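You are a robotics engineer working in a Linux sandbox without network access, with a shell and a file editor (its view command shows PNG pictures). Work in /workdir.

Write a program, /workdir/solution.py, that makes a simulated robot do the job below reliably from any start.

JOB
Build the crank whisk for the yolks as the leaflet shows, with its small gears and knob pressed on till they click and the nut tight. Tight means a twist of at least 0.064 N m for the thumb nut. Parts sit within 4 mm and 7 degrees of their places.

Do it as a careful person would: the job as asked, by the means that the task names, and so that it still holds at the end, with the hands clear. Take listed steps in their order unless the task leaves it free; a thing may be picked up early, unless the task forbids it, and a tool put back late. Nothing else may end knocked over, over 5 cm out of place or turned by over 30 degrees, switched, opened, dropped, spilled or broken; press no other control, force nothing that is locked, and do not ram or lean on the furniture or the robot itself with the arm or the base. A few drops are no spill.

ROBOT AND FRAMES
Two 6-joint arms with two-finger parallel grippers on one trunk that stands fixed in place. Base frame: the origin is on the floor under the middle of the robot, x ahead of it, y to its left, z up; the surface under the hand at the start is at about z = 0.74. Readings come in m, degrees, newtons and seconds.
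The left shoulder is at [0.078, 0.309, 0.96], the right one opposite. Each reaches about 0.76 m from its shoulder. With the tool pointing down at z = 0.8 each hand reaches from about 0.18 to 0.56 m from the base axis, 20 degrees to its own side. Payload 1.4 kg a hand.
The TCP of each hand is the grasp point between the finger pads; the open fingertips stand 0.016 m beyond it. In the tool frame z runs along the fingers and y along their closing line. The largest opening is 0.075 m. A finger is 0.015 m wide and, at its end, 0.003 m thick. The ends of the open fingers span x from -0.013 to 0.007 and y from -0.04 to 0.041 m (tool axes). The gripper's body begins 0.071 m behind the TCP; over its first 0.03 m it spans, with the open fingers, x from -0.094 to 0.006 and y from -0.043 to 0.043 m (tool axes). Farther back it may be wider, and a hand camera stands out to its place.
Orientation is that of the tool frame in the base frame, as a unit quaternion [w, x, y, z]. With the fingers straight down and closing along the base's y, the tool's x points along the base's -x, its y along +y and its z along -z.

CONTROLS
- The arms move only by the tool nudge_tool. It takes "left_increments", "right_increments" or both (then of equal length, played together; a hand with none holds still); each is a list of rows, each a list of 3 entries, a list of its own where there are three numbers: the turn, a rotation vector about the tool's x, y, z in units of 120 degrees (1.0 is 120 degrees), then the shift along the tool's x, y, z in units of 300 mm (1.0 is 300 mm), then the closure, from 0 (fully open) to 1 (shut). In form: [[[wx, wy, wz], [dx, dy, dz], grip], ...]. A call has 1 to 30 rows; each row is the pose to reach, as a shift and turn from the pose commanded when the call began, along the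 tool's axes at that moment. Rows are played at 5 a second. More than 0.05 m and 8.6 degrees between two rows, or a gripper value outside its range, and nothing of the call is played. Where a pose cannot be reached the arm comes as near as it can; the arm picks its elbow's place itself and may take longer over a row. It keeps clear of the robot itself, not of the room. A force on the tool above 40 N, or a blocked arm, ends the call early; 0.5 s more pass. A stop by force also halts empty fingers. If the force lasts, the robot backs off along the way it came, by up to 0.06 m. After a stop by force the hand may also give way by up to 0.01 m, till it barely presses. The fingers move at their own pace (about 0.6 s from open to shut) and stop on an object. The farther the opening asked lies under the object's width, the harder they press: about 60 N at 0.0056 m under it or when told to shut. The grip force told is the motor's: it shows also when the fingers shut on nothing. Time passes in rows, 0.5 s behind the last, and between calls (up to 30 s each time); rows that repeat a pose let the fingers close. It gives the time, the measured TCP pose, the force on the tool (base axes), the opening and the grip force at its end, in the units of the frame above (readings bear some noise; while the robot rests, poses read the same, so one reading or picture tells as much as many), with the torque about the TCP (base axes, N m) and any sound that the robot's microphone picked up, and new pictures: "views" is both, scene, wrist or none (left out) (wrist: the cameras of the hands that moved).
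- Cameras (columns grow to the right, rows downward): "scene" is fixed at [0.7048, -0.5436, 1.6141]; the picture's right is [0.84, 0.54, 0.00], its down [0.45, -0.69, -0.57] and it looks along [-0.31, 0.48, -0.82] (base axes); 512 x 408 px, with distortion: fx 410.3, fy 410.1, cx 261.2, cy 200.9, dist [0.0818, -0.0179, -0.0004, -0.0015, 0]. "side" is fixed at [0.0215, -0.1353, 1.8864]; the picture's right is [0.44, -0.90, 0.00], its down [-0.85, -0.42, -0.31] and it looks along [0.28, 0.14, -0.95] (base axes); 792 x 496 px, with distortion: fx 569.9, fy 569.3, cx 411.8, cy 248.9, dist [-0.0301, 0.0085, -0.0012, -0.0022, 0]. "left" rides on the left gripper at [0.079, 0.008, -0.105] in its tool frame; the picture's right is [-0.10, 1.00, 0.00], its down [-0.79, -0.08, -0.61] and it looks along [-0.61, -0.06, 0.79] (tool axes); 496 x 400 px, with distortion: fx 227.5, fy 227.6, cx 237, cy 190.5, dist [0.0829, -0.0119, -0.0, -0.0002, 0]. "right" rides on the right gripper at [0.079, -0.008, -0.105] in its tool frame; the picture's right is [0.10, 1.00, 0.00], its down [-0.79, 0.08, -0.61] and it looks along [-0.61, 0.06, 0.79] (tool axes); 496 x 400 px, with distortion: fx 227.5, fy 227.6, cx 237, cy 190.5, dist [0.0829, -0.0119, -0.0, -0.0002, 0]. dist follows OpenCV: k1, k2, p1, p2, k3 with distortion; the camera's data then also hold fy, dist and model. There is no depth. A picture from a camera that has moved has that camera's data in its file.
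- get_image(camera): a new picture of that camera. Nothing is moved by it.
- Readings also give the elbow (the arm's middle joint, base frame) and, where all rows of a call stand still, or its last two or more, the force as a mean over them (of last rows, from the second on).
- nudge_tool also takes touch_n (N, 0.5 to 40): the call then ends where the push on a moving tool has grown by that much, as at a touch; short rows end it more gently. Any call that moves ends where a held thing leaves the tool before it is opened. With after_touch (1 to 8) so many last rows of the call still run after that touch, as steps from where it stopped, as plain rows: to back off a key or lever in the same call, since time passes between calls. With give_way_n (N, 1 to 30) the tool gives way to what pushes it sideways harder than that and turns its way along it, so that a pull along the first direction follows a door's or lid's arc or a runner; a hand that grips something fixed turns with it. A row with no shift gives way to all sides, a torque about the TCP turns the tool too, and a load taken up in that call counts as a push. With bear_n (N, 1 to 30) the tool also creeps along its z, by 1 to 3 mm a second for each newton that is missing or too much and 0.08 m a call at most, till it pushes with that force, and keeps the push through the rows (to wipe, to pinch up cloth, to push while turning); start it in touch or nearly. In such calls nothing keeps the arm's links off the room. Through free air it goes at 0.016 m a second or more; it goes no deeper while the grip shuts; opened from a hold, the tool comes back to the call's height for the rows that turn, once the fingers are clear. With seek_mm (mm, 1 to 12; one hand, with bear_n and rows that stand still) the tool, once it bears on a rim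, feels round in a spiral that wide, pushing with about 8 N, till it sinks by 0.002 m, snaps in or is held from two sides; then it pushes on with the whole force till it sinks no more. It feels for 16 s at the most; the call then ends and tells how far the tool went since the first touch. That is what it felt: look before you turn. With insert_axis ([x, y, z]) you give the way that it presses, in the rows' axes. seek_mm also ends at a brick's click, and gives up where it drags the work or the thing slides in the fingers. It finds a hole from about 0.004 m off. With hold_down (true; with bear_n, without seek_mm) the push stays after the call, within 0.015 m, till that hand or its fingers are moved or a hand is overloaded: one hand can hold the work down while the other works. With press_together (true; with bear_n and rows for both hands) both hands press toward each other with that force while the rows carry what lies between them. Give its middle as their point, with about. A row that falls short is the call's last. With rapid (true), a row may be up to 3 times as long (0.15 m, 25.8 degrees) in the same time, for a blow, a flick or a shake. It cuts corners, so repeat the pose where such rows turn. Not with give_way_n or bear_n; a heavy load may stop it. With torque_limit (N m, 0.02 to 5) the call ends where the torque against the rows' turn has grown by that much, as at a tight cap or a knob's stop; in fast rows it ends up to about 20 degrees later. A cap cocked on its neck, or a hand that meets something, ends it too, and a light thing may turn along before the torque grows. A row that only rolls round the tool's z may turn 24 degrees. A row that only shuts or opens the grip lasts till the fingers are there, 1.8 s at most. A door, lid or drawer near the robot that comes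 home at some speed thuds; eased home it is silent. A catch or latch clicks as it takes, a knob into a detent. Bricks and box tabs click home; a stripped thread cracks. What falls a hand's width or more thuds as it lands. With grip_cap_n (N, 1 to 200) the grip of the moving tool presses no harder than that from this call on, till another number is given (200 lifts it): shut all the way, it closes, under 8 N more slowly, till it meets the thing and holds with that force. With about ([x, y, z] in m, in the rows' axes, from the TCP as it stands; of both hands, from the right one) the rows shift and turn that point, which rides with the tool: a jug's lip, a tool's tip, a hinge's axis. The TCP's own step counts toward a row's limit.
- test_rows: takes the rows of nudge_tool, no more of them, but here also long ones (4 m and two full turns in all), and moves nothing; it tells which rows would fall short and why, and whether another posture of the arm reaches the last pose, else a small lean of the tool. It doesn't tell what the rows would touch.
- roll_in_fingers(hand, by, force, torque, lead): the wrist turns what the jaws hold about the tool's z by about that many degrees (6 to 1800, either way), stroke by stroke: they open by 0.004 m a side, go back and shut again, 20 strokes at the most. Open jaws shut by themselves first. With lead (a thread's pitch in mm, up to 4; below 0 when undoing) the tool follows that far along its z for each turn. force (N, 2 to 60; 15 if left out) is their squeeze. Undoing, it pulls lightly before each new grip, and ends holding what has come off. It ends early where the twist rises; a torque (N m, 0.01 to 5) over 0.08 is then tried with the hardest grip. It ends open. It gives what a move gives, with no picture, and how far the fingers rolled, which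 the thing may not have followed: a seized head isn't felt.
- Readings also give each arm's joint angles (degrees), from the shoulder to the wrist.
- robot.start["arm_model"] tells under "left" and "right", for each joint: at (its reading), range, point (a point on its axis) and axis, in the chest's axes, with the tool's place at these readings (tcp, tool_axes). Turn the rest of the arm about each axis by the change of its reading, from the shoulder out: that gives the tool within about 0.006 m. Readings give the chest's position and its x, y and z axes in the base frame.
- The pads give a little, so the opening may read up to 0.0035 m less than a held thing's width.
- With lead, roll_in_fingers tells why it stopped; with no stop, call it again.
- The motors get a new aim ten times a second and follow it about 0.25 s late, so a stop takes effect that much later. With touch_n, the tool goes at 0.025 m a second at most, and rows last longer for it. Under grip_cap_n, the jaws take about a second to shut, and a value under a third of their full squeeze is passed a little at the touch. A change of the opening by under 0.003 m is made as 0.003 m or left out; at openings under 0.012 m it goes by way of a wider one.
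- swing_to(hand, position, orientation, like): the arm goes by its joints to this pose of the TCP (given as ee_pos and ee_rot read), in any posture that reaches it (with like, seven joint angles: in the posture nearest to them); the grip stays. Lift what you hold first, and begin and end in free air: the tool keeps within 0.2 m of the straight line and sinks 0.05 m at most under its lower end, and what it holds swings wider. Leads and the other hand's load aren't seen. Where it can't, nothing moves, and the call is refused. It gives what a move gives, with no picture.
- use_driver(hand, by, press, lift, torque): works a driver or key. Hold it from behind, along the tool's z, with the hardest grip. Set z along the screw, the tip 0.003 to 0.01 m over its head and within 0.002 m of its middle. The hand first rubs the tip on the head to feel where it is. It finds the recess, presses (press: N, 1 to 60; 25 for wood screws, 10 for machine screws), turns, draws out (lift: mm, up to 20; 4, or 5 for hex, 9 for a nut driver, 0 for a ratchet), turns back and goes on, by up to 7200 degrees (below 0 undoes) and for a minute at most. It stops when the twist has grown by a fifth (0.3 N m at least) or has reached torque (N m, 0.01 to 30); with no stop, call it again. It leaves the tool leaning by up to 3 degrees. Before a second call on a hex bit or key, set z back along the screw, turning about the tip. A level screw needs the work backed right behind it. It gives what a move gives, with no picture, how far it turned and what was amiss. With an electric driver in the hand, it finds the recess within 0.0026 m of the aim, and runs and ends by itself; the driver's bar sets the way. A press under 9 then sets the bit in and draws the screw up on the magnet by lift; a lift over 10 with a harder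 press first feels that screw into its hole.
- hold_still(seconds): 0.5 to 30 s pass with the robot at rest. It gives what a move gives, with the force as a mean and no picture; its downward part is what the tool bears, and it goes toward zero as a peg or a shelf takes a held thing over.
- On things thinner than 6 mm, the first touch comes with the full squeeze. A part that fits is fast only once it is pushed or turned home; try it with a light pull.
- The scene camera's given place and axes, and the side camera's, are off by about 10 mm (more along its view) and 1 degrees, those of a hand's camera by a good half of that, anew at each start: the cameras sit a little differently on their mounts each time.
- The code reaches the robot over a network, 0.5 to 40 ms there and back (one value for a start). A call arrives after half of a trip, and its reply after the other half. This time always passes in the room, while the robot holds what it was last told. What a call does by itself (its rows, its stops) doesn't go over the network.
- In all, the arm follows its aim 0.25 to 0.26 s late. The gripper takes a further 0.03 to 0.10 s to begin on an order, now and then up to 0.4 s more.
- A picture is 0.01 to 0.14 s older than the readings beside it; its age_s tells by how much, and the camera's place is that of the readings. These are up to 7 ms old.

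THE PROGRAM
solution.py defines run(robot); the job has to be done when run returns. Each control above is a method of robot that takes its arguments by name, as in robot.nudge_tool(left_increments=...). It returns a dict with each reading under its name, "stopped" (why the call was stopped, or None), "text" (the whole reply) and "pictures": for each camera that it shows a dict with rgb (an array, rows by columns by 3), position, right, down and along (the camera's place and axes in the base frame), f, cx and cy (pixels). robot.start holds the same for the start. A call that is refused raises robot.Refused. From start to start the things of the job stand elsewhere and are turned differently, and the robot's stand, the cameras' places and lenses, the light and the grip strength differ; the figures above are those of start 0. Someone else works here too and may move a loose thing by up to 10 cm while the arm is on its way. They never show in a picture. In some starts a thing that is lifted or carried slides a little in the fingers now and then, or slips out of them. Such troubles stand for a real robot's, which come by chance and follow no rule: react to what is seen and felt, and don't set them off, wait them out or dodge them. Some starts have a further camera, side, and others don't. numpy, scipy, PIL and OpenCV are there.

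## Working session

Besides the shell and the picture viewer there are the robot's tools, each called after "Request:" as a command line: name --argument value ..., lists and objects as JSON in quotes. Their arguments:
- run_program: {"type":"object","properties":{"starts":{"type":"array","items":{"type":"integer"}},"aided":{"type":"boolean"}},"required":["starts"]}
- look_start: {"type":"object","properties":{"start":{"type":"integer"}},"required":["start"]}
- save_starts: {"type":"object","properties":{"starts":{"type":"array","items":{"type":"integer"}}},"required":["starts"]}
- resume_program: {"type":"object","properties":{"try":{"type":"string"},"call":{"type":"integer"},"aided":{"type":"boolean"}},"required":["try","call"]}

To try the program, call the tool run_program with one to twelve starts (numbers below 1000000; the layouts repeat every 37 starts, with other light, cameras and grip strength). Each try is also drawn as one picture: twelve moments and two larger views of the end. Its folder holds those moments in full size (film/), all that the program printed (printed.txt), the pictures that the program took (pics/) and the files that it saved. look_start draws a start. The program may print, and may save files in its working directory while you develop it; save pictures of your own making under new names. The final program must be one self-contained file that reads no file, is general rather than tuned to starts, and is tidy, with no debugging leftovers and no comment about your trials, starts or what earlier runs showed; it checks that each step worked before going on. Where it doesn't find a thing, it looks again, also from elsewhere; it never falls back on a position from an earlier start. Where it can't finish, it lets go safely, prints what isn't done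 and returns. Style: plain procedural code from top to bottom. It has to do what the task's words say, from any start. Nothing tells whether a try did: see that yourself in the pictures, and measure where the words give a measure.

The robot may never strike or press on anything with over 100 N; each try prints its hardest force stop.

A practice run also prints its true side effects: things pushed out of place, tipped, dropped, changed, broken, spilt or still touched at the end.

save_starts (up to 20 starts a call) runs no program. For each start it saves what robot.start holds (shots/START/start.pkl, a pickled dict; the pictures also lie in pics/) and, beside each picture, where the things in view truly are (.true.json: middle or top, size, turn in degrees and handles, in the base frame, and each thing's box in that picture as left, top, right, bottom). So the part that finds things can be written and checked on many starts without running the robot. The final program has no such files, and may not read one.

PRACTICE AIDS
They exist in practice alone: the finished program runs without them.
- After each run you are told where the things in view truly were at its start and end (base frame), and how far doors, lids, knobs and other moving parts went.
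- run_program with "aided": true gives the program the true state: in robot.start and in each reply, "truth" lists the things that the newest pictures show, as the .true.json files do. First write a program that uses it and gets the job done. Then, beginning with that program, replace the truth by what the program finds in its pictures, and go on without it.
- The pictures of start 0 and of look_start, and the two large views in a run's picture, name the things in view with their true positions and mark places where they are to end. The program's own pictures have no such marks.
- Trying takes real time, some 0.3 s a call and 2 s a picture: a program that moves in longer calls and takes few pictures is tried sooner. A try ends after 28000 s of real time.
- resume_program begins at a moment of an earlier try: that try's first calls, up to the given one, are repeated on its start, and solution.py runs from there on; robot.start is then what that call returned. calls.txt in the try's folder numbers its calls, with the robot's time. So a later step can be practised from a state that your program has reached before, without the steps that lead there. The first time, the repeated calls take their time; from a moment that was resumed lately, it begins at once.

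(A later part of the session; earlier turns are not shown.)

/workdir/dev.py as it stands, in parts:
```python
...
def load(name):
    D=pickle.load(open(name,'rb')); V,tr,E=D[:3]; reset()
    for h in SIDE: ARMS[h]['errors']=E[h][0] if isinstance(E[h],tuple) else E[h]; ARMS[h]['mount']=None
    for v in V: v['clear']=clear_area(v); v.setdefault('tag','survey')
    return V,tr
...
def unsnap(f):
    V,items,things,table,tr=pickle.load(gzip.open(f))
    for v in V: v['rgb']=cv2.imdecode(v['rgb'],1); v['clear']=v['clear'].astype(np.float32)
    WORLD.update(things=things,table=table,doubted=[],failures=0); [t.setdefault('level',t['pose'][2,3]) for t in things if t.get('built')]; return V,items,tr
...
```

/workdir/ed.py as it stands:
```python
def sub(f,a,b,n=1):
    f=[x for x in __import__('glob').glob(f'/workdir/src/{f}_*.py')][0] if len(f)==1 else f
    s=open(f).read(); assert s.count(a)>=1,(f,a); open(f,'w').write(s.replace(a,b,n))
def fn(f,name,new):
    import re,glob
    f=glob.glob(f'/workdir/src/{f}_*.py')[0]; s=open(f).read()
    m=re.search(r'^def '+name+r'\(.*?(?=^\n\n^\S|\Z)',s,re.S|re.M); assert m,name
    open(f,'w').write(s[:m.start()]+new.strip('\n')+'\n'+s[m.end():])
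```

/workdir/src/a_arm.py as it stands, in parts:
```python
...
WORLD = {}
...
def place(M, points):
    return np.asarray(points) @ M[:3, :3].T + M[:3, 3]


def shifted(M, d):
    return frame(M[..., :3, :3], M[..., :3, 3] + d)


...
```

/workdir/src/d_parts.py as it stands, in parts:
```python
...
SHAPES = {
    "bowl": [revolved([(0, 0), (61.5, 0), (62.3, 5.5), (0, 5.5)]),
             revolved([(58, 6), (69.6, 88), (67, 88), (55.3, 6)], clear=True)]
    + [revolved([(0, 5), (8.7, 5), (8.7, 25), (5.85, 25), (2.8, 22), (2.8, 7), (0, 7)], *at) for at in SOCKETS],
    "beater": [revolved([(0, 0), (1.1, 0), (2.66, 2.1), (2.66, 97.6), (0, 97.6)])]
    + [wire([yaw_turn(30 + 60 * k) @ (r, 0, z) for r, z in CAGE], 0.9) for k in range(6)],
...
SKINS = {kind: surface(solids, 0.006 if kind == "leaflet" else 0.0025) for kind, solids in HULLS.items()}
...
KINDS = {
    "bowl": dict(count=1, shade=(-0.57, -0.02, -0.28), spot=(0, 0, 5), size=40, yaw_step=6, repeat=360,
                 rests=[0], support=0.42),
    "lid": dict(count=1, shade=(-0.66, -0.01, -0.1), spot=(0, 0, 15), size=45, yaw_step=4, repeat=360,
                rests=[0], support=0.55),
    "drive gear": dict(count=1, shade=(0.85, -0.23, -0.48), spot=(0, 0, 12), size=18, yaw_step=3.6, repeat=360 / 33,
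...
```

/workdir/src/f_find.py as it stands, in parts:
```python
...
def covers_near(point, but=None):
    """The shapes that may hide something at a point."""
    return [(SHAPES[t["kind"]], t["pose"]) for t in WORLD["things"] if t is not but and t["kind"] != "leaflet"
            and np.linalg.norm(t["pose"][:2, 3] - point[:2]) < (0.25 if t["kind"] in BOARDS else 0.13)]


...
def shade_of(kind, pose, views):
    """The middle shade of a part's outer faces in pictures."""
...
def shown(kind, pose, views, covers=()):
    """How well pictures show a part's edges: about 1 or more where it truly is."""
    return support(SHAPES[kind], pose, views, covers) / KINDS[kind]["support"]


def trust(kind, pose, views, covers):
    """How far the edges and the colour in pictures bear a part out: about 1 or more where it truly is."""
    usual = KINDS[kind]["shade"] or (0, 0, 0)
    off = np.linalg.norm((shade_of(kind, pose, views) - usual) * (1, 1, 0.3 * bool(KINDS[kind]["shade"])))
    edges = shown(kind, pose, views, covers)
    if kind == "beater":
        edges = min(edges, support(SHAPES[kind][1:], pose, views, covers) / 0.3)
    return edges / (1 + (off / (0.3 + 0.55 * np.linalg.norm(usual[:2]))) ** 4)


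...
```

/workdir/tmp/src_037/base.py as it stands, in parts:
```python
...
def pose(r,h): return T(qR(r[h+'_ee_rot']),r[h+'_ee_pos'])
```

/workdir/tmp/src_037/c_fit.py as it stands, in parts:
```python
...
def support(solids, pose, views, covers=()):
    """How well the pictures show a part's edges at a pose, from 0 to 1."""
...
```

```bash
cd /workdir; cat src/h_grip.py; cat dev.py; cat t.py; cat ev.py
```

```text
# How each part is gripped and fitted, in kg, mm and degrees. width: between the pads; stretches: heights where the
# pads may touch; lean: how far the fingers may point off its axis; round: whether its turn is of no matter;
# tip: how far it may lean when let go and still come to rest as meant; rise: from how high over its seat it is
# lowered; entry: the height where it begins to fit closely; rest: the height where it stays till pressed or turned.
HANDLING = {
    "bowl": dict(mass=0.44, width=5.5, stretches=[(72, 89)], lean=36, round=False, tip=0, rise=40, entry=0, rest=0),
    "beater": dict(mass=0.02, width=5.3, stretches=[(72, 97), (2, 18)], lean=126, round=True, tip=0, rise=92, entry=19, rest=0),
    "lid": dict(mass=0.16, width=9.6, stretches=[(30, 68)], lean=72, round=False, tip=0, rise=45, entry=25, rest=0),
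    "small gear": dict(mass=0.005, width=23, stretches=[(0.5, 10)], lean=168, round=True, tip=40, rise=30, entry=10, rest=0.5),
    "drive gear": dict(mass=0.04, width=20.5, stretches=[(11, 36)], lean=96, round=True, tip=36, rise=80, entry=64, rest=0),
    "cover": dict(mass=0.06, width=34, stretches=[(22, 35)], lean=72, round=False, tip=0, rise=76, entry=18, rest=0),
    "crank": dict(mass=0.03, width=30, stretches=[(0.5, 15.5)], lean=72, round=False, tip=0, rise=42, entry=16, rest=0),
    "nut": dict(mass=0.01, width=24.6, stretches=[(3, 14.9)], lean=168, round=True, tip=40, rise=25, entry=6.5, rest=0),
    "knob": dict(mass=0.01, width=24.6, stretches=[(21, 33)], lean=168, round=True, tip=0, rise=36, entry=17, rest=1),
}
HOVER = 0.045
TIP = np.array([0.0005, 0, 0.016])
NUT_FOOT = np.array([-0.001, 0, 0.0213])
NUT_PUSH, NUT_TWIST = 8.0, 0.13
THREAD, PITCH = 2160, 0.001
CRANK_TURN = -55


def opening(kind):
    """How wide the fingers open to take a part or to let it go."""
    return {"bowl": 0.03, "beater": 0.02}.get(kind, HANDLING[kind]["width"] / 1000 + 0.012)


def grasp_table(kind):
    """Tool poses in a part's frame, by way of holding and by turn round the part, with their costs."""
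    spec = HANDLING[kind]
    if "grasps" in spec:
        return spec["grasps"]
    poses, costs = [], []
    for low, high in spec["stretches"]:
        line = np.arange(low, high, 0.5)[:, None] * UP / 1000
        for lean in range(-spec["lean"], spec["lean"] + 1, 6):
            R = tool_turn(0, lean)
            for station in np.linspace(low + 1, high - 1, 4):
                for depth in (3, 6, 10):
                    M = frame(R, (station * UP - R @ (-depth / 6, 0, 15.3 - depth)) / 1000)
                    x, _, z = 1000 * place(inverse(M), line).T
                    contact = 0.5 * ((z < 14.5) & (z > -10) & (x < 5.3) & (x > np.maximum(0.94 * z - 17.8, -12))).sum()
                    if contact >= 4:
                        poses.append(M)
                        costs.append(8 / min(contact, 14) + (lean / 60) ** 2 + 3 / depth * abs(R[0, 2]))
    if kind == "bowl":
        poses = frame(turn([-0.142, 0, 0]), (0, 0.0558, 0)) @ poses
    axis = np.r_[POST if kind in ("lid", "cover") else (0, 0), 0] / 1000
    poses = frame(turn(np.radians(np.arange(0, 360, 10))[:, None] * UP), axis) @ np.array(poses)[:, None]
    tried, rooms = poses[:, :1] if spec["round"] or kind == "bowl" else poses, []
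    for balls in (hand_balls(opening(kind)), hand_balls(spec["width"] / 1000 + 0.005)):
        centres = balls[:, :3] @ np.swapaxes(tried[..., :3, :3], -1, -2) + tried[..., None, :3, 3]
        rooms.append(1000 * (cKDTree(SKINS[kind]).query(centres, distance_upper_bound=0.04)[0] - balls[:, 3]).min(-1))
    costs = np.array(costs)[:, None] + np.where(np.min(rooms, 0) > 1, 1.5 / np.clip(rooms[0], 1, 5), np.inf) + np.zeros(36)
    usable = np.isfinite(costs).any(1)
    spec["grasps"] = poses[usable], costs[usable]
    return spec["grasps"]


def levelled(kind, pose):
    """A round part's pose, spun about its axis so that its y lies level."""
    if not HANDLING[kind]["round"] or abs(pose[2, 2]) > 0.999:
        return pose
    return pose @ frame(yaw_turn(heading(pose[2, :2])))


def pose_costs(hand, poses, gap, rise, tree):
    """What it costs to lower the tool by rise into each of some poses: the less room and reach to spare, the more.
    A pose that grazes something is a last resort."""
    costs = np.full(len(poses), np.inf)
    low, high = rough_joints(hand, poses), rough_joints(hand, shifted(poses, UP * rise))
    margin = np.minimum(joint_margin(low), joint_margin(high) + 1)
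    good = np.flatnonzero(margin > 1.5)
    good = good[np.minimum(body_room(hand, low[good]), body_room(hand, high[good])) > 0]
    good = good[ball_room(*arm_balls(hand, low[good]), tree, 0.01) > 0.005]
    room, balls = np.full(len(poses), 0.008), hand_balls(gap)
    for height in (0, 0.008, 0.02, 0.04):
        room[good] = np.minimum(room[good], hand_room(shifted(poses[good], UP * height), balls, tree, 0.008))
        good = good[room[good] > -0.001]
    margin, room = margin[good], 1000 * room[good]
    costs[good] = np.where(margin > 2.5, 6 / np.maximum(margin - 1.5, 1), 25 - 5 * margin)
    costs[good] += np.where(room > 0.4, 2.5 / np.maximum(room + 0.6, 1), 14 - 8 * room)
    return costs


def grasp_costs(hand, thing, pose, rise, partner=None):
    """The cost of each grasp of a thing at some pose; partner's costs tell which ways of holding are of use."""
    kind = thing["kind"]
    grasps, own = grasp_table(kind)
    poses, costs = levelled(kind, pose) @ grasps, np.full(own.shape, np.inf)
    wanted = np.isfinite(own) & (poses[..., 2, 2] < 0.05) & (np.abs(poses[..., 2, 1]) < 0.55)
    if partner is not None:
        wanted &= np.isfinite(partner.min(1, keepdims=True) if HANDLING[kind]["round"] else partner)
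    if wanted.any():
        costs[wanted] = pose_costs(hand, poses[wanted], opening(kind), rise, obstacles(thing))
        costs[wanted] += 4 * poses[wanted][:, 2, 1] ** 2
    return costs


def with_leeway(costs, steps):
    """Costs of turns round a part, raised where the turns some steps to either side are worse."""
    return sum(np.clip(np.roll(costs, step, -1), costs, costs + 8) for step in (-steps, 0, 0, steps)) / 4


def cheapest(kind, taking, leaving):
    """The cost and the index of the best grasp for taking a part at one place and leaving it at another."""
    if HANDLING[kind]["round"]:
        leaving = with_leeway(leaving, 1).min(1, keepdims=True)
    total = grasp_table(kind)[1] + taking + leaving
    return total.min(), np.unravel_index(total.argmin(), total.shape)


def clutter(*but):
    """A search tree, in plan, of all that stands on the table and the boards."""
    points = obstacles(*but).data
    return cKDTree(points[points[:, 2] > level_at(points, -0.001) + 0.003, :2])


def reach_of(hand, points):
    return np.linalg.norm((points - shoulder(hand))[..., :2], axis=-1)


def even_cells(radius, step=0.015):
    """Places on the table or on a board with level ground all round them."""
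    cells = table_cells(step)
    cells = cells[on_table(cells, radius + 0.025)]
    levels = level_at(cells[:, None] + shift_grid(radius, radius / 4))
    cells[:, 2] = levels[:, 0]
    return cells[np.ptp(levels, axis=1) == 0]


def resting_places(hand, then, thing, count, border=0.06):
    """A few free places for a thing, handy for one hand and then for the next, and some border away from the table's
    edges: its pose at rest in each, and the poses in which it may be let go there, with their extra costs."""
    kind, spec, random = thing["kind"], HANDLING[thing["kind"]], WORLD["random"]
    radius = 0.068 if kind in ("lid", "cover") else 0.055 if kind in ("beater", "crank", "drive gear") else 0.035
    cells, tree = even_cells(radius), clutter(thing)
    room = tree.query(cells[:, :2])[0] - radius
    cost = (np.maximum(reach_of(hand, cells) - 0.45, 0) + 1.3 * np.maximum(reach_of(then, cells) - 0.42, 0)
            + 2 * np.maximum(0.32 - cells[:, 0], 0) + 2 * np.maximum(0.07 - room, 0) + 0.02 * random.random(len(cells)))
    cost += 0.1 * ~on_table(cells, border)
    cost[room < 0.005] = np.inf
    upright = KINDS[kind]["rests"][0] == 0
    toppled = upright and thing["pose"][2, 2] < 0.6
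    for _ in range(count):
        if not np.isfinite(cost).any():
            return
        spot = cells[cost.argmin()]
        cost[np.linalg.norm(cells - spot, axis=1) < 0.07] = np.inf
        yaws = np.arange(0, 360, 72) + 72 * random.random()
        tilts = [t for t in KINDS[kind]["rests"] if 0 < t < 170 and (toppled or not upright)] + [0] * upright
        for tilt in tilts:
            for yaw in yaws[:1] if spec["round"] and not tilt else yaws:
                rest = set_down(kind, yaw_turn(yaw) @ turn([0, np.radians(tilt), 0]), spot)
                releases = [(0, rest)]
                if toppled and not tilt:
                    releases += [(2 * share, set_down(kind, yaw_turn(y) @ turn([0, np.radians(share * spec["tip"]), 0]), spot))
                                 for y in yaws for share in (0.5, 1)]
                if tree.query(place(rest, SKINS[kind][::5])[:, :2])[0].min() > 0.012:
                    yield rest, releases


def plan_grasp(thing, seat):
    """Choose a hand and a grasp to bring a thing to its seat, or first to a handier place, which is then given too."""
    kind, random = thing["kind"], WORLD["random"]
    grasps, rise = grasp_table(kind)[0], HANDLING[kind]["rise"] / 1000
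    takes = {hand: grasp_costs(hand, thing, thing["pose"], HOVER) for hand in SIDE}
    seats = {hand: grasp_costs(hand, thing, seat, rise) for hand in SIDE}
    failures = WORLD["failures"]
    for hand in SIDE:
        takes[hand] += 0.5 * min(failures, 4) * (random.random((len(grasps), 1)) + random.random(36))
    options = [cheapest(kind, takes[hand], seats[hand]) + (hand, None) for hand in SIDE]
    direct = min(option[0] for option in options)  #dev
    hand, then = (min(SIDE, key=lambda h: (costs[h] + grasp_table(kind)[1]).min()) for costs in (takes, seats))
    for enough, count in ((7 + failures, 3), (22, 12)):
        if min(option[0] for option in options) < enough:
            break
        for rest, releases in resting_places(hand, then, thing, count):
            later = min(cheapest(kind, grasp_costs(h, thing, rest, HOVER, seats[h]), seats[h])[0] for h in SIDE)
            for extra, release in releases:
                cost, index = cheapest(kind, takes[hand], grasp_costs(hand, thing, release, HOVER, takes[hand]))
                options.append((0.4 * cost + extra + min(later, 30) + 1 + 2 * thing.get("shifts", 0), index, hand, release))
    cost, index, hand, release = min(options, key=lambda option: option[0])
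    if np.isinf(cost):
        raise Trouble(f"no way to take the {kind}")
    grasp = inverse(thing["pose"]) @ levelled(kind, thing["pose"]) @ grasps[index]
    note("plan", kind, hand, "direct", direct, "cost", cost, "lean", round(np.degrees(np.arctan2(grasps[index[0], 0, 0, 2], -grasps[index[0], 0, 2, 2]))), "take", takes[hand][index], "own", grasp_table(kind)[1][index], "stage" if release is not None else "")  #dev
    return hand, grasp, release


def whisk_places(bowl):
    """Places for the bowl in which both hands can work on it freely, the best first, and no two much alike."""
    cells, tree = even_cells(0.064), clutter(bowl)
    cells = cells[tree.query(cells[:, :2])[0] > 0.082]
    poses = np.array([bowl["pose"]] + [frame(yaw_turn(yaw), cell) for cell in cells for yaw in range(0, 360, 30)])
    posts = (poses @ np.r_[np.array(POST) / 1000, 0, 1])[:, :3]
    handles = (poses @ (-0.115, 0, 0, 1))[:, :3]
    left, right = reach_of("left", posts), reach_of("right", posts)
    cost = (6 * np.maximum(np.minimum(left, right) - 0.41, 0) + 1.5 * np.maximum(right - 0.45, 0)
            + np.maximum(left - 0.47, 0) + 3 * np.maximum(0.33 - poses[:, 0, 3], 0)
            + 3 * np.maximum(0.12 - tree.query(poses[:, :2, 3])[0], 0) + np.maximum(0.1 - tree.query(handles[:, :2])[0], 0)
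            + 0.15 * np.linalg.norm(poses[:, :3, 3] - bowl["pose"][:3, 3], axis=1) + 0.2 * (np.arange(len(poses)) > 0))
    for _ in range(min(25, len(poses))):
        best = cost.argmin()
        yield cost[best], poses[best]
        cost[(np.linalg.norm(handles - handles[best], axis=1) < 0.06) & (np.linalg.norm(posts - posts[best], axis=1) < 0.04)] += 0.1
        cost[best] = np.inf


def taking_cost(thing, others):
    """The cost of the best grasp of a loose part among some other things, 15 at the most."""
    things, WORLD["things"] = WORLD["things"], others
    cost = min((grasp_costs(hand, thing, thing["pose"], HOVER) + grasp_table(thing["kind"])[1]).min() for hand in SIDE)
    WORLD["things"] = things
    return min(cost, 15)


def hindrance(bowl, pose):
    """How much harder the whisk, built in some pose, makes it to take the parts near it."""
    others, total = [thing for thing in WORLD["things"] if thing is not bowl], 0.0
    whisk = [dict(kind="bowl", pose=pose), dict(kind="lid", pose=shifted(pose, UP * 0.078))]
    for thing in others:
        if thing["kind"] in HANDLING and np.linalg.norm((thing["pose"] - pose)[:2, 3]) < 0.26:
            cost = taking_cost(thing, others + whisk[:1 if thing["kind"] in ("beater", "lid") else 2])
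            if cost > 5:
                total += max(cost - max(taking_cost(thing, others), 5), 0)
    return total


def plan_bowl(bowl):
    """The hand, the grasp and the new pose for moving the bowl, or None if it may stay."""
    takes = {hand: grasp_costs(hand, bowl, bowl["pose"], HOVER) for hand in SIDE}
    best, plan = np.inf, None
    for cost, pose in whisk_places(bowl):
        if cost > best - 0.03:
            break
        option = None
        if not np.array_equal(pose, bowl["pose"]):
            effort, index, hand = min(cheapest("bowl", takes[h], grasp_costs(h, bowl, pose, HOVER, takes[h])) + (h,) for h in SIDE)
            if effort > 6:
                continue
            option = hand, grasp_table("bowl")[0][index], pose
        base = cost  #dev
        cost += 0.05 * hindrance(bowl, pose)
        note("  place", base, cost, pose[:2, 3], heading(pose[:2, 0]))  #dev
        if cost < best:
            best, plan = cost, option
    return plan
import glob,pickle,time,sys,os
for _f in sorted(glob.glob('/workdir/src/[a-y]_*.py')): exec(compile(open(_f).read(),_f,'exec'))
np.set_printoptions(precision=2,suppress=True,linewidth=170)
WORLD.update(floor=TABLE,random=np.random.default_rng(0),things=[],doubted=[],failures=0)
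def note(*a): pass
def snap(*a,**k): pass
def reset():
    for h in SIDE: ARMS[h]=dict(errors=ERROR_MEAN.copy(),held=None)
def bgr(im): return cv2.cvtColor(im,cv2.COLOR_RGB2BGR)
def tile(ims,cols,path='/workdir/tmp/a.png'):
    H=max(i.shape[0] for i in ims); W=max(i.shape[1] for i in ims); rows=(len(ims)+cols-1)//cols
    M=np.zeros((rows*H,cols*W,3),np.uint8)
    for k,i in enumerate(ims): M[k//cols*H:k//cols*H+i.shape[0],k%cols*W:k%cols*W+i.shape[1]]=i if i.ndim==3 else i[...,None]
    cv2.imwrite(path,bgr(M))
def show_err(h):
    e=ARMS[h]['errors']; sc=np.r_[[1000]*3,[57.3]*9,[1000]*3,[57.3]*7,1]; at=0 if h=='left' else 23
    print(h,e*sc); print('  +-',np.sqrt(np.diag(WORLD['doubt']))[at:at+23]*sc)
def virt(v,P,size,px=300,gamma=.75):
    """upright virtual pinhole view centred on P"""
    eye=v['camera'][:3,3]; d=unit(P-eye); r=unit(np.cross(d,UP)); dn=np.cross(d,r); a=(np.arange(px)-px/2+.5)*size/px
    uv=project(v,P+a[None,:,None]*r+a[:,None,None]*dn).astype(np.float32)
    im=cv2.remap(v['rgb'],uv,None,cv2.INTER_CUBIC); im=(255*(im/255)**gamma).astype(np.uint8)
    def to(Q):
        X=np.asarray(Q)-eye; X=X/(X@d)[...,None]*np.linalg.norm(P-eye); return np.stack([X@r,X@dn],-1)*px/size+px/2-.5
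    return im,to
def overlay(v,solids,pose,size,px=300,covers=(),centre=None,label=''):
    P,_=part_edges(solids,pose,v,covers); c=(P.min(0)+P.max(0))/2 if centre is None else centre
    im,to=virt(v,c,size,px)
    for p in to(P): cv2.circle(im,tuple(np.round(p*8).astype(int)),6,(255,0,255),-1,cv2.LINE_AA,3)
    cv2.putText(im,label,(3,12),0,.4,(255,255,0)); return im
def load(name):
    D=pickle.load(open(name,'rb')); V,tr,E=D[:3]; reset()
    for h in SIDE: ARMS[h]['errors']=E[h][0] if isinstance(E[h],tuple) else E[h]; ARMS[h]['mount']=None
    for v in V: v['clear']=clear_area(v); v.setdefault('tag','survey')
    return V,tr
import gzip
def unsnap(f):
    V,items,things,table,tr=pickle.load(gzip.open(f))
    for v in V: v['rgb']=cv2.imdecode(v['rgb'],1); v['clear']=v['clear'].astype(np.float32)
    WORLD.update(things=things,table=table,doubted=[],failures=0); [t.setdefault('level',t['pose'][2,3]) for t in things if t.get('built')]; return V,items,tr
def true_pose(kind,tr):
    name,off={'bowl':('beating bowl',(0,0,.044)),'lid':('gear lid',(-.0267,0,.0393)),'crank':('crank arm',(.025,0,.01))}[kind]
    T=[t for t in tr if t['name']==name]
    if not T: return None
    R=yaw_turn(T[0]['yaw']); return frame(R,np.array(T[0]['centre'])-R@off)
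def unck(run,call):
    W,A,T=pickle.load(open(f'/workdir/runs/{run}/ck_{call}.pkl','rb')); WORLD.update(W); ARMS.update(A); WORLD.setdefault('failures',0); WORLD.pop('trees',None)
from dev import *
import re,gzip
NAME={'bowl':'beating bowl','beater':'wire beater','lid':'gear lid','cover':'gear cover','crank':'crank arm','nut':'thumb nut','knob':'crank knob'}
R=[]
for lf in sorted(glob.glob('runs/0[23][0-9]_start*/log.txt')+glob.glob('runs/040_*/log.txt')):
    if lf<'runs/029': continue
    for l in open(lf):
        m=re.match(r'\[(\d+) \d+s\] inspect (.*?) \[(.*?)\] trust (\S+) moved \[(.*?)\]',l)
        if not m: continue
        kind=m[2]; fits=[float(x) for x in m[3].split(',')]
        if fits[0]>1.05 : R.append((kind,fits[0],max(fits),True,lf,m[1],0)); continue
        f=lf.replace('log.txt',f's{int(m[1]):04d}_inspect{kind.replace(" ","")}.pgz')
        if not os.path.exists(f): continue
        V,items,things,table,tr=pickle.load(gzip.open(f)); S=SKINS[kind]; c=place(items[0][1],(S.min(0)+S.max(0))/2)
        d=min([np.linalg.norm(c-t['centre']) for t in tr or [] if t['name']==NAME.get(kind,kind)]+[9])
        R.append((kind,fits[0],max(fits),d<.017,lf,m[1],d))
print(len(R))
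for k in KINDS:
    print(k,sum(r[0]==k for r in R))
    print('  true ',' '.join(f'{r[1]:.2f}/{r[2]:.2f}' for r in sorted(R,key=lambda r:r[1]) if r[0]==k and r[3] and r[1]<.9))
    print('  false',' '.join(f'{r[1]:.2f}/{r[2]:.2f}'+(f'({r[4][5:-8]} {r[5]} {r[6]:.3f})' if r[1]>.45 else '') for r in sorted(R,key=lambda r:r[1]) if r[0]==k and not r[3]))
from dev import *
NAME={'beating bowl':'bowl','wire beater':'beater','gear lid':'lid','gear cover':'cover','crank arm':'crank','thumb nut':'nut','crank knob':'knob','beater board':'wooden board','gear board':'green board','whisk leaflet':'leaflet'}
def centre(t):
    S=SKINS[t['kind']]; return place(t['pose'],(S.min(0)+S.max(0))/2)
def one(f):
    V,tr=load(f); t0=time.time(); out=[]
    if '-c' in sys.argv: WORLD.update(pickle.load(open(min(glob.glob(f.replace('survey','ck_*')),key=lambda n:int(n.split('_')[-1][:-4])),'rb'))[0])
    else:
        find_room(V); c=table_cells(.03); find_parts(V,c.min(0)[:2]-.03,c.max(0)[:2]+.03,.6,3)
    F={k:' '.join(v) for k,v in WORLD['fits'].items()}
    T=WORLD['things']; b=[t for t in T if t['kind']=='bowl'][0]; off=centre(b)-[t for t in tr if t['name']=='beating bowl'][0]['centre']; seen=set()
    for t in tr:
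        k=NAME.get(t['name'],t['name']); c=[u for u in T if u['kind']==k]
        if not c: out.append(k+' MISSING'); continue
        u=min(c,key=lambda u:np.linalg.norm(centre(u)-t['centre'])); e=(centre(u)-t['centre']-off*(1,1,0))*1000; dt=angle_between(u['pose'][:3,2],UP)-t['tilt']
        dy=wrap(heading(u['pose'][:3,0])-t['yaw']) if k in('bowl','lid','cover','crank','wooden board') else 0
        if k=='leaflet': e=e*(0,1,0)
        if np.abs(e[:2]).max()>9 or abs(e[2])>2.5 or (abs(dt)>5 and k!='leaflet') or abs(dy)>4: out.append(f'{k} e={e.round()} dtilt={dt:.0f}({t["tilt"]}) dyaw={dy:.0f} s={u.get("trust",0):.2f}')
    pickle.dump((T,WORLD['table']),open(f.replace('survey','things'),'wb'))
    return f"{f[5:-11]} {time.time()-t0:.0f}s {np.round(WORLD['table'],2)} "+'; '.join(out)+('\n    '+' '.join(f'[{v}]' for k,v in F.items()).replace('0.','.').replace(', ',' ') if '-v' in sys.argv else '')
if __name__=='__main__':
    from multiprocessing import Pool
    cv2.setNumThreads(1)
    fs=[f for p in sys.argv[1:] if p[0]!='-' for f in sorted(glob.glob(f'runs/{p}/survey.pkl'))]
    with Pool(2) as P:
        for r in P.imap(one,fs): print(r,flush=True)
```

```bash
cd /workdir; cat > t4.py <<'EOF'
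from dev import *
import re,gzip
R=[]
for f in sorted(glob.glob('runs/0[234][0-9]_start*/s*_inspectbeater.pgz')):
    if f<'runs/029': continue
    V,items,tr=unsnap(f); pose=items[0][1]; S=SKINS['beater']; c=place(pose,(S.min(0)+S.max(0))/2)
    d=min([np.linalg.norm(c-t['centre']) for t in tr or [] if t['name']=='wire beater']+[9])
    th=[t for t in WORLD['things'] if t['kind']=='beater' and np.allclose(t['pose'],pose)]
    cov=covers_near(c,th[0] if th else None)
    W=SHAPES['beater'][1:]
    s_all=shown('beater',pose,V,cov); w=support(W,pose,V,cov)
    sh=[support(W,shifted(pose,pose[:3,2]*a),V,cov) for a in (-.012,-.006,.006,.012)]
    shank=support(SHAPES['beater'][:1],pose,V,cov)
    per=[support(W,pose,[v],cov) for v in V]
    R.append((f,d,s_all,w,np.mean(sh),shank,min(per),max(per)))
pickle.dump(R,open('tmp/beat.pkl','wb'))
print(len(R))
EOF
time python3 t4.py; python3 - <<'EOF'
import pickle,numpy as np
R=pickle.load(open('/workdir/tmp/beat.pkl','rb'))
T=[r for r in R if r[1]<.017]; F=[r for r in R if r[1]>=.017]
print(len(T),len(F))
def line(r): return f'{r[0][5:-18]:24s} d{r[1]:.3f} all {r[2]:.2f} w {r[3]/.3:.2f} null {r[4]/.3:.2f} diff {(r[3]-r[4])/.3:.2f} shank {r[5]:.2f} per {r[6]/.3:.2f} {r[7]/.3:.2f}'
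print('TRUE'); [print(line(r)) for r in sorted(T,key=lambda r:r[3]-r[4])[:14]]
print('FALSE'); [print(line(r)) for r in sorted(F,key=lambda r:-(r[3]))[:22]]
print(np.percentile([(r[3]-r[4])/.3 for r in T],[5,25,50,75]),np.percentile([(r[3])/.3 for r in T],[5,25,50,75]))
EOF
```

```text
342
291 51
TRUE
029_start18/s0123        d0.002 all 1.05 w 1.01 null 0.79 diff 0.22 shank 0.54 per 0.65 1.26
030_start26/s0245        d0.009 all 1.02 w 1.10 null 0.84 diff 0.26 shank 0.50 per 0.94 1.15
038_start58/s0206        d0.007 all 0.55 w 0.47 null 0.21 diff 0.26 shank 0.28 per 0.09 0.80
037_start48/s0227        d0.013 all 1.05 w 1.13 null 0.86 diff 0.28 shank 0.50 per 0.83 1.32
033_start4/s0259         d0.002 all 1.12 w 1.26 null 0.98 diff 0.28 shank 0.54 per 0.76 1.63
033_start4/s0200         d0.005 all 1.38 w 1.51 null 1.23 diff 0.29 shank 0.65 per 1.11 1.76
037_start47/s0323        d0.007 all 0.98 w 1.08 null 0.79 diff 0.29 shank 0.45 per 1.02 1.02
037_start50/s0167        d0.005 all 1.12 w 1.20 null 0.90 diff 0.30 shank 0.51 per 0.88 1.39
033_start3/s0162         d0.003 all 1.01 w 1.18 null 0.87 diff 0.30 shank 0.48 per 0.75 1.47
030_start18/s0122        d0.004 all 0.86 w 1.23 null 0.92 diff 0.31 shank 0.34 per 1.00 1.34
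038_start53/s0238        d0.002 all 1.04 w 1.13 null 0.82 diff 0.31 shank 0.49 per 0.72 1.41
033_start35/s0270        d0.004 all 0.95 w 1.20 null 0.88 diff 0.31 shank 0.40 per 0.93 1.33
033_start33/s0149        d0.003 all 1.25 w 1.33 null 1.02 diff 0.32 shank 0.57 per 1.18 1.34
029_start19/s0204        d0.006 all 1.11 w 1.22 null 0.87 diff 0.34 shank 0.50 per 0.87 1.43
FALSE
029_start17/s1051        d0.329 all 0.92 w 0.88 null 0.82 diff 0.05 shank 0.55 per 0.75 0.91
029_start17/s2398        d0.374 all 0.90 w 0.87 null 0.81 diff 0.06 shank 0.52 per 0.74 0.90
029_start17/s2283        d0.400 all 0.92 w 0.85 null 0.80 diff 0.05 shank 0.54 per 0.79 0.83
040_start74/s0855        d0.120 all 0.82 w 0.85 null 0.71 diff 0.14 shank 0.40 per 0.58 1.02
029_start19/s0169        d0.352 all 0.76 w 0.84 null 0.71 diff 0.13 shank 0.36 per 0.71 0.88
030_start19/s0212        d0.245 all 0.73 w 0.83 null 0.59 diff 0.23 shank 0.33 per 0.72 0.85
029_start17/s2813        d0.400 all 0.79 w 0.80 null 0.68 diff 0.12 shank 0.45 per 0.64 0.87
029_start19/s0261        d0.230 all 0.99 w 0.79 null 0.71 diff 0.08 shank 0.53 per 0.63 0.87
030_start19/s0122        d0.363 all 0.79 w 0.79 null 0.69 diff 0.10 shank 0.41 per 0.73 0.77
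029_start17/s0634        d0.333 all 0.98 w 0.79 null 0.74 diff 0.05 shank 0.60 per 0.66 0.84
029_start17/s1480        d0.369 all 0.85 w 0.78 null 0.66 diff 0.11 shank 0.48 per 0.61 0.86
029_start17/s1583        d0.393 all 1.04 w 0.77 null 0.72 diff 0.05 shank 0.65 per 0.71 0.74
029_start17/s0412        d0.324 all 0.93 w 0.75 null 0.73 diff 0.03 shank 0.56 per 0.65 0.78
029_start17/s0308        d0.387 all 0.74 w 0.75 null 0.72 diff 0.03 shank 0.39 per 0.41 1.01
040_start93/s0193        d0.353 all 0.73 w 0.75 null 0.58 diff 0.16 shank 0.36 per 0.54 0.88
029_start17/s0529        d0.396 all 0.90 w 0.73 null 0.69 diff 0.05 shank 0.52 per 0.68 0.71
038_start58/s0527        d0.394 all 0.79 w 0.72 null 0.55 diff 0.17 shank 0.41 per 0.62 0.72
029_start17/s2292        d0.399 all 0.92 w 0.71 null 0.67 diff 0.04 shank 0.55 per 0.41 0.94
029_start17/s0749        d0.382 all 0.83 w 0.70 null 0.56 diff 0.14 shank 0.48 per 0.27 1.05
029_start17/s2518        d0.402 all 0.74 w 0.68 null 0.59 diff 0.09 shank 0.40 per 0.55 0.74
029_start17/s1064        d0.329 all 0.85 w 0.67 null 0.68 diff -0.01 shank 0.54 per 0.33 0.94
040_start78/s0871        d0.373 all 0.65 w 0.66 null 0.66 diff 0.00 shank 0.34 per 0.45 0.80
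[0.35603587 0.50307133 0.59681356 0.70101999] [1.02370616 1.2612333  1.43893109 1.5875753 ]
real	0m35.260s
user	0m32.333s
sys	0m2.014s
```

```bash
cd /workdir; python3 - <<'EOF'
import pickle,numpy as np
R=pickle.load(open('/workdir/tmp/beat.pkl','rb'))
T=[r for r in R if r[1]<.017]; F=[r for r in R if r[1]>=.017]
def line(r): return f'{r[0][5:-18]:24s} d{r[1]:.3f} all {r[2]:.2f} w {r[3]/.3:.2f} null {r[4]/.3:.2f} diff {(r[3]-r[4])/.3:.2f} shank {r[5]:.2f} per {r[6]/.3:.2f} {r[7]/.3:.2f}'
print('TRUE lowest w'); [print(line(r)) for r in sorted(T,key=lambda r:min(r[3]/.3,r[2]))[:10]]
print('FALSE highest diff'); [print(line(r)) for r in sorted(F,key=lambda r:-(r[3]-r[4]))[:10]]
for name,fn in dict(old=lambda r:min(r[2],r[3]/.3),a=lambda r:(r[3]-.9*r[4])/.14,b=lambda r:(r[3]-.75*r[4])/.17,c=lambda r:min(1.2*r[2],(r[3]-.8*r[4])/.15)).items():
    print(name,'true',np.sort([fn(r) for r in T])[:12].round(2),np.percentile([fn(r) for r in T],[25,50,75]).round(2)); print('   false',np.sort([fn(r) for r in F])[::-1][:14].round(2))
EOF
```

```text
TRUE lowest w
038_start58/s0206        d0.007 all 0.55 w 0.47 null 0.21 diff 0.26 shank 0.28 per 0.09 0.80
029_start21/s0360        d0.007 all 0.77 w 0.90 null 0.54 diff 0.35 shank 0.35 per 0.50 1.19
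040_start95/s0375        d0.003 all 0.88 w 0.81 null 0.42 diff 0.39 shank 0.44 per 0.54 1.00
040_start77/s0224        d0.005 all 0.82 w 0.91 null 0.44 diff 0.47 shank 0.38 per 0.75 0.98
033_start5/s0116         d0.004 all 0.83 w 1.15 null 0.56 diff 0.59 shank 0.31 per 1.05 1.12
033_start34/s0253        d0.003 all 0.85 w 1.01 null 0.61 diff 0.39 shank 0.36 per 0.89 1.01
030_start29/s0118        d0.007 all 0.86 w 0.93 null 0.50 diff 0.43 shank 0.39 per 0.85 0.91
030_start18/s0122        d0.004 all 0.86 w 1.23 null 0.92 diff 0.31 shank 0.34 per 1.00 1.34
040_start93/s0444        d0.004 all 0.89 w 1.06 null 0.55 diff 0.50 shank 0.37 per 0.89 1.11
038_start53/s0321        d0.003 all 0.89 w 0.97 null 0.54 diff 0.44 shank 0.39 per 0.73 1.11
FALSE highest diff
029_start17/s1796        d0.456 all 0.33 w 0.37 null 0.01 diff 0.36 shank 0.15 per 0.31 0.39
030_start19/s0212        d0.245 all 0.73 w 0.83 null 0.59 diff 0.23 shank 0.33 per 0.72 0.85
038_start58/s0527        d0.394 all 0.79 w 0.72 null 0.55 diff 0.17 shank 0.41 per 0.62 0.72
040_start93/s0193        d0.353 all 0.73 w 0.75 null 0.58 diff 0.16 shank 0.36 per 0.54 0.88
040_start74/s0321        d0.122 all 0.41 w 0.54 null 0.38 diff 0.16 shank 0.19 per 0.37 0.65
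040_start74/s0702        d0.132 all 0.60 w 0.51 null 0.35 diff 0.16 shank 0.33 per 0.47 0.50
040_start78/s1436        d0.434 all 0.49 w 0.53 null 0.38 diff 0.15 shank 0.23 per 0.41 0.59
040_start78/s1188        d0.372 all 0.35 w 0.33 null 0.19 diff 0.14 shank 0.17 per -0.00 0.63
029_start17/s0749        d0.382 all 0.83 w 0.70 null 0.56 diff 0.14 shank 0.48 per 0.27 1.05
040_start74/s0855        d0.120 all 0.82 w 0.85 null 0.71 diff 0.14 shank 0.40 per 0.58 1.02
old true [0.47 0.77 0.81 0.82 0.83 0.85 0.86 0.86 0.89 0.89 0.9  0.9 ] [1.05 1.18 1.3 ]
   false [0.88 0.87 0.85 0.82 0.79 0.79 0.79 0.79 0.78 0.77 0.76 0.75 0.74 0.73]
a true [0.61 0.64 0.74 0.77 0.8  0.81 0.83 0.84 0.84 0.86 0.86 0.87] [1.25 1.46 1.69]
   false [0.76 0.63 0.48 0.47 0.44 0.44 0.43 0.41 0.41 0.4  0.4  0.39 0.37 0.36]
b true [0.55 0.74 0.83 0.86 0.87 0.87 0.88 0.91 0.91 0.92 0.92 0.93] [1.24 1.43 1.62]
   false [0.67 0.63 0.55 0.55 0.55 0.54 0.51 0.49 0.49 0.49 0.47 0.46 0.46 0.46]
c true [0.61 0.76 0.86 0.9  0.9  0.92 0.94 0.95 0.95 0.96 0.96 0.97] [1.23 1.37 1.54]
   false [0.71 0.56 0.56 0.55 0.55 0.51 0.5  0.49 0.48 0.48 0.45 0.45 0.45 0.45]
```

```bash
cd /workdir; cp -r src tmp/src_040; python3 - <<'EOF'
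import pickle,numpy as np
R=pickle.load(open('/workdir/tmp/beat.pkl','rb'))
def line(r): return f'{r[0][5:-18]:24s} d{r[1]:.3f} all {r[2]:.2f} w {r[3]/.3:.2f} null {r[4]/.3:.2f} diff {(r[3]-r[4])/.3:.2f} c {min(1.2*r[2],(r[3]-.8*r[4])/.15):.2f}'
for r in R:
    if '040_start74' in r[0]: print(line(r))
from ed import *
sub('f','''        edges = min(edges, support(SHAPES[kind][1:], pose, views, covers) / 0.3)
''','''        # Any long straight edge bears out much of a beater, but does so as well where it is slid along its axis.
        wires = [support(SHAPES[kind][1:], shifted(pose, pose[:3, 2] * slide), views, covers) for slide in (0, -0.009, 0.009)]
        edges = min(1.15 * edges, (wires[0] - 0.8 * np.mean(wires[1:])) / 0.155)
''')
EOF
grep -n "inspect beater" runs/040_start74/log.txt | cut -c1-150 | head -30; ls runs/*/things.pkl | wc -l; ls runs/0[34]*/survey.pkl | wc -l
```

```text
040_start74/s0167        d0.004 all 1.33 w 1.68 null 0.97 diff 0.71 c 1.59
040_start74/s0226        d0.003 all 1.42 w 1.64 null 1.08 diff 0.56 c 1.56
040_start74/s0321        d0.122 all 0.41 w 0.54 null 0.38 diff 0.16 c 0.48
040_start74/s0403        d0.004 all 0.97 w 1.20 null 0.73 diff 0.47 c 1.17
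040_start74/s0555        d0.329 all 0.80 w 0.57 null 0.54 diff 0.03 c 0.27
040_start74/s0702        d0.132 all 0.60 w 0.51 null 0.35 diff 0.16 c 0.45
040_start74/s0855        d0.120 all 0.82 w 0.85 null 0.71 diff 0.14 c 0.56
040_start74/s0966        d0.006 all 0.95 w 1.14 null 0.73 diff 0.41 c 1.11
040_start74/s0972        d0.001 all 1.00 w 1.06 null 0.66 diff 0.40 c 1.07
040_start74/s1009        d0.003 all 1.15 w 1.37 null 0.93 diff 0.44 c 1.25
5:[167 182s] inspect beater [1.33] trust 1.326 moved [-1.31 -0.65  0.28] tilt 105.386
15:[226 197s] inspect beater [1.42] trust 1.417 moved [-0.17  0.11 -0.98] tilt 105.898
35:[321 209s] inspect beater [0.21, 0.41] trust 0.414 moved [11.86 -8.31  3.24] tilt 101.642
38:[403 268s] inspect beater [0.68, 0.67] trust 0.679 moved [ 0.95 -2.58  0.52] tilt 105.711
42:[555 390s] inspect beater [0.29, 0.39] trust 0.386 moved [ -2.14  11.58 -18.67] tilt 95.62
46:[702 513s] inspect beater [0.24, 0.51] trust 0.51 moved [ 2.22 -7.18 10.39] tilt 134.985
50:[855 645s] inspect beater [0.18, 0.81] trust 0.812 moved [7.52 4.71 1.54] tilt 104.328
60:[966 724s] inspect beater [0.85, 0.89] trust 0.895 moved [-0.04 -2.41  1.48] tilt 104.635
61:[972 725s] inspect beater [0.95, 0.99] trust 0.986 moved [-0.89  6.37 -1.97] tilt 107.6
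67:[1009 730s] inspect beater [0.63, 1.15] trust 1.153 moved [ 1.32 -4.16  0.33] tilt 106.376
23
48
```

```bash
cd /workdir; cat > t5.py <<'EOF'
from dev import *
import re,gzip
NAME={'bowl':'beating bowl','beater':'wire beater','lid':'gear lid','cover':'gear cover','crank':'crank arm','nut':'thumb nut','knob':'crank knob'}
for kind in KINDS:
    T=[];F=[]
    for f in sorted(glob.glob(f'runs/0[34][0-9]_start*/s*_inspect{kind.replace(" ","")}.pgz')):
        V,items,tr=unsnap(f); pose=items[0][1]; S=SKINS[kind]; c=place(pose,(S.min(0)+S.max(0))/2)
        d=min([np.linalg.norm(c-t['centre']) for t in tr or [] if t['name']==NAME.get(kind,kind)]+[9])
        if any('white' not in v for v in V): continue
        usual=KINDS[kind]['shade'] or (0,0,0)
        off=np.linalg.norm((shade_of(kind,pose,V)-usual)*(1,1,.3*bool(KINDS[kind]['shade'])))/(0.3+0.55*np.linalg.norm(usual[:2]))
        (T if d<.017 else F).append(off)
    print(kind,len(T),'true',np.sort(T)[::-1][:10].round(2),'false',np.sort(F)[::-1][:8].round(2),len(F))
EOF
time python3 t5.py
```

```text
bowl 95 true [0.57 0.53 0.53 0.53 0.52 0.52 0.51 0.51 0.5  0.5 ] false [] 0
lid 80 true [0.35 0.35 0.32 0.32 0.31 0.29 0.29 0.28 0.28 0.28] false [] 0
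drive gear 62 true [0.24 0.17 0.16 0.16 0.15 0.15 0.15 0.13 0.13 0.13] false [] 0
small gear 182 true [0.71 0.56 0.55 0.53 0.52 0.5  0.49 0.49 0.48 0.47] false [1.24 1.21 1.16 1.12 1.11 1.09 1.08] 7
nut 87 true [0.5  0.46 0.42 0.41 0.41 0.35 0.35 0.34 0.34 0.34] false [1.11] 1
knob 99 true [0.69 0.25 0.24 0.23 0.23 0.23 0.22 0.22 0.22 0.21] false [0.61] 1
cover 91 true [0.31 0.29 0.26 0.26 0.25 0.23 0.22 0.21 0.21 0.18] false [0.58] 1
beater 246 true [0.94 0.86 0.81 0.74 0.69 0.63 0.63 0.62 0.61 0.58] false [0.41 0.4  0.36 0.36 0.35 0.32 0.25 0.23] 19
crank 96 true [0.4  0.38 0.32 0.3  0.3  0.29 0.28 0.28 0.27 0.27] false [0.82] 1
real	0m20.589s
user	0m17.515s
sys	0m0.768s
```

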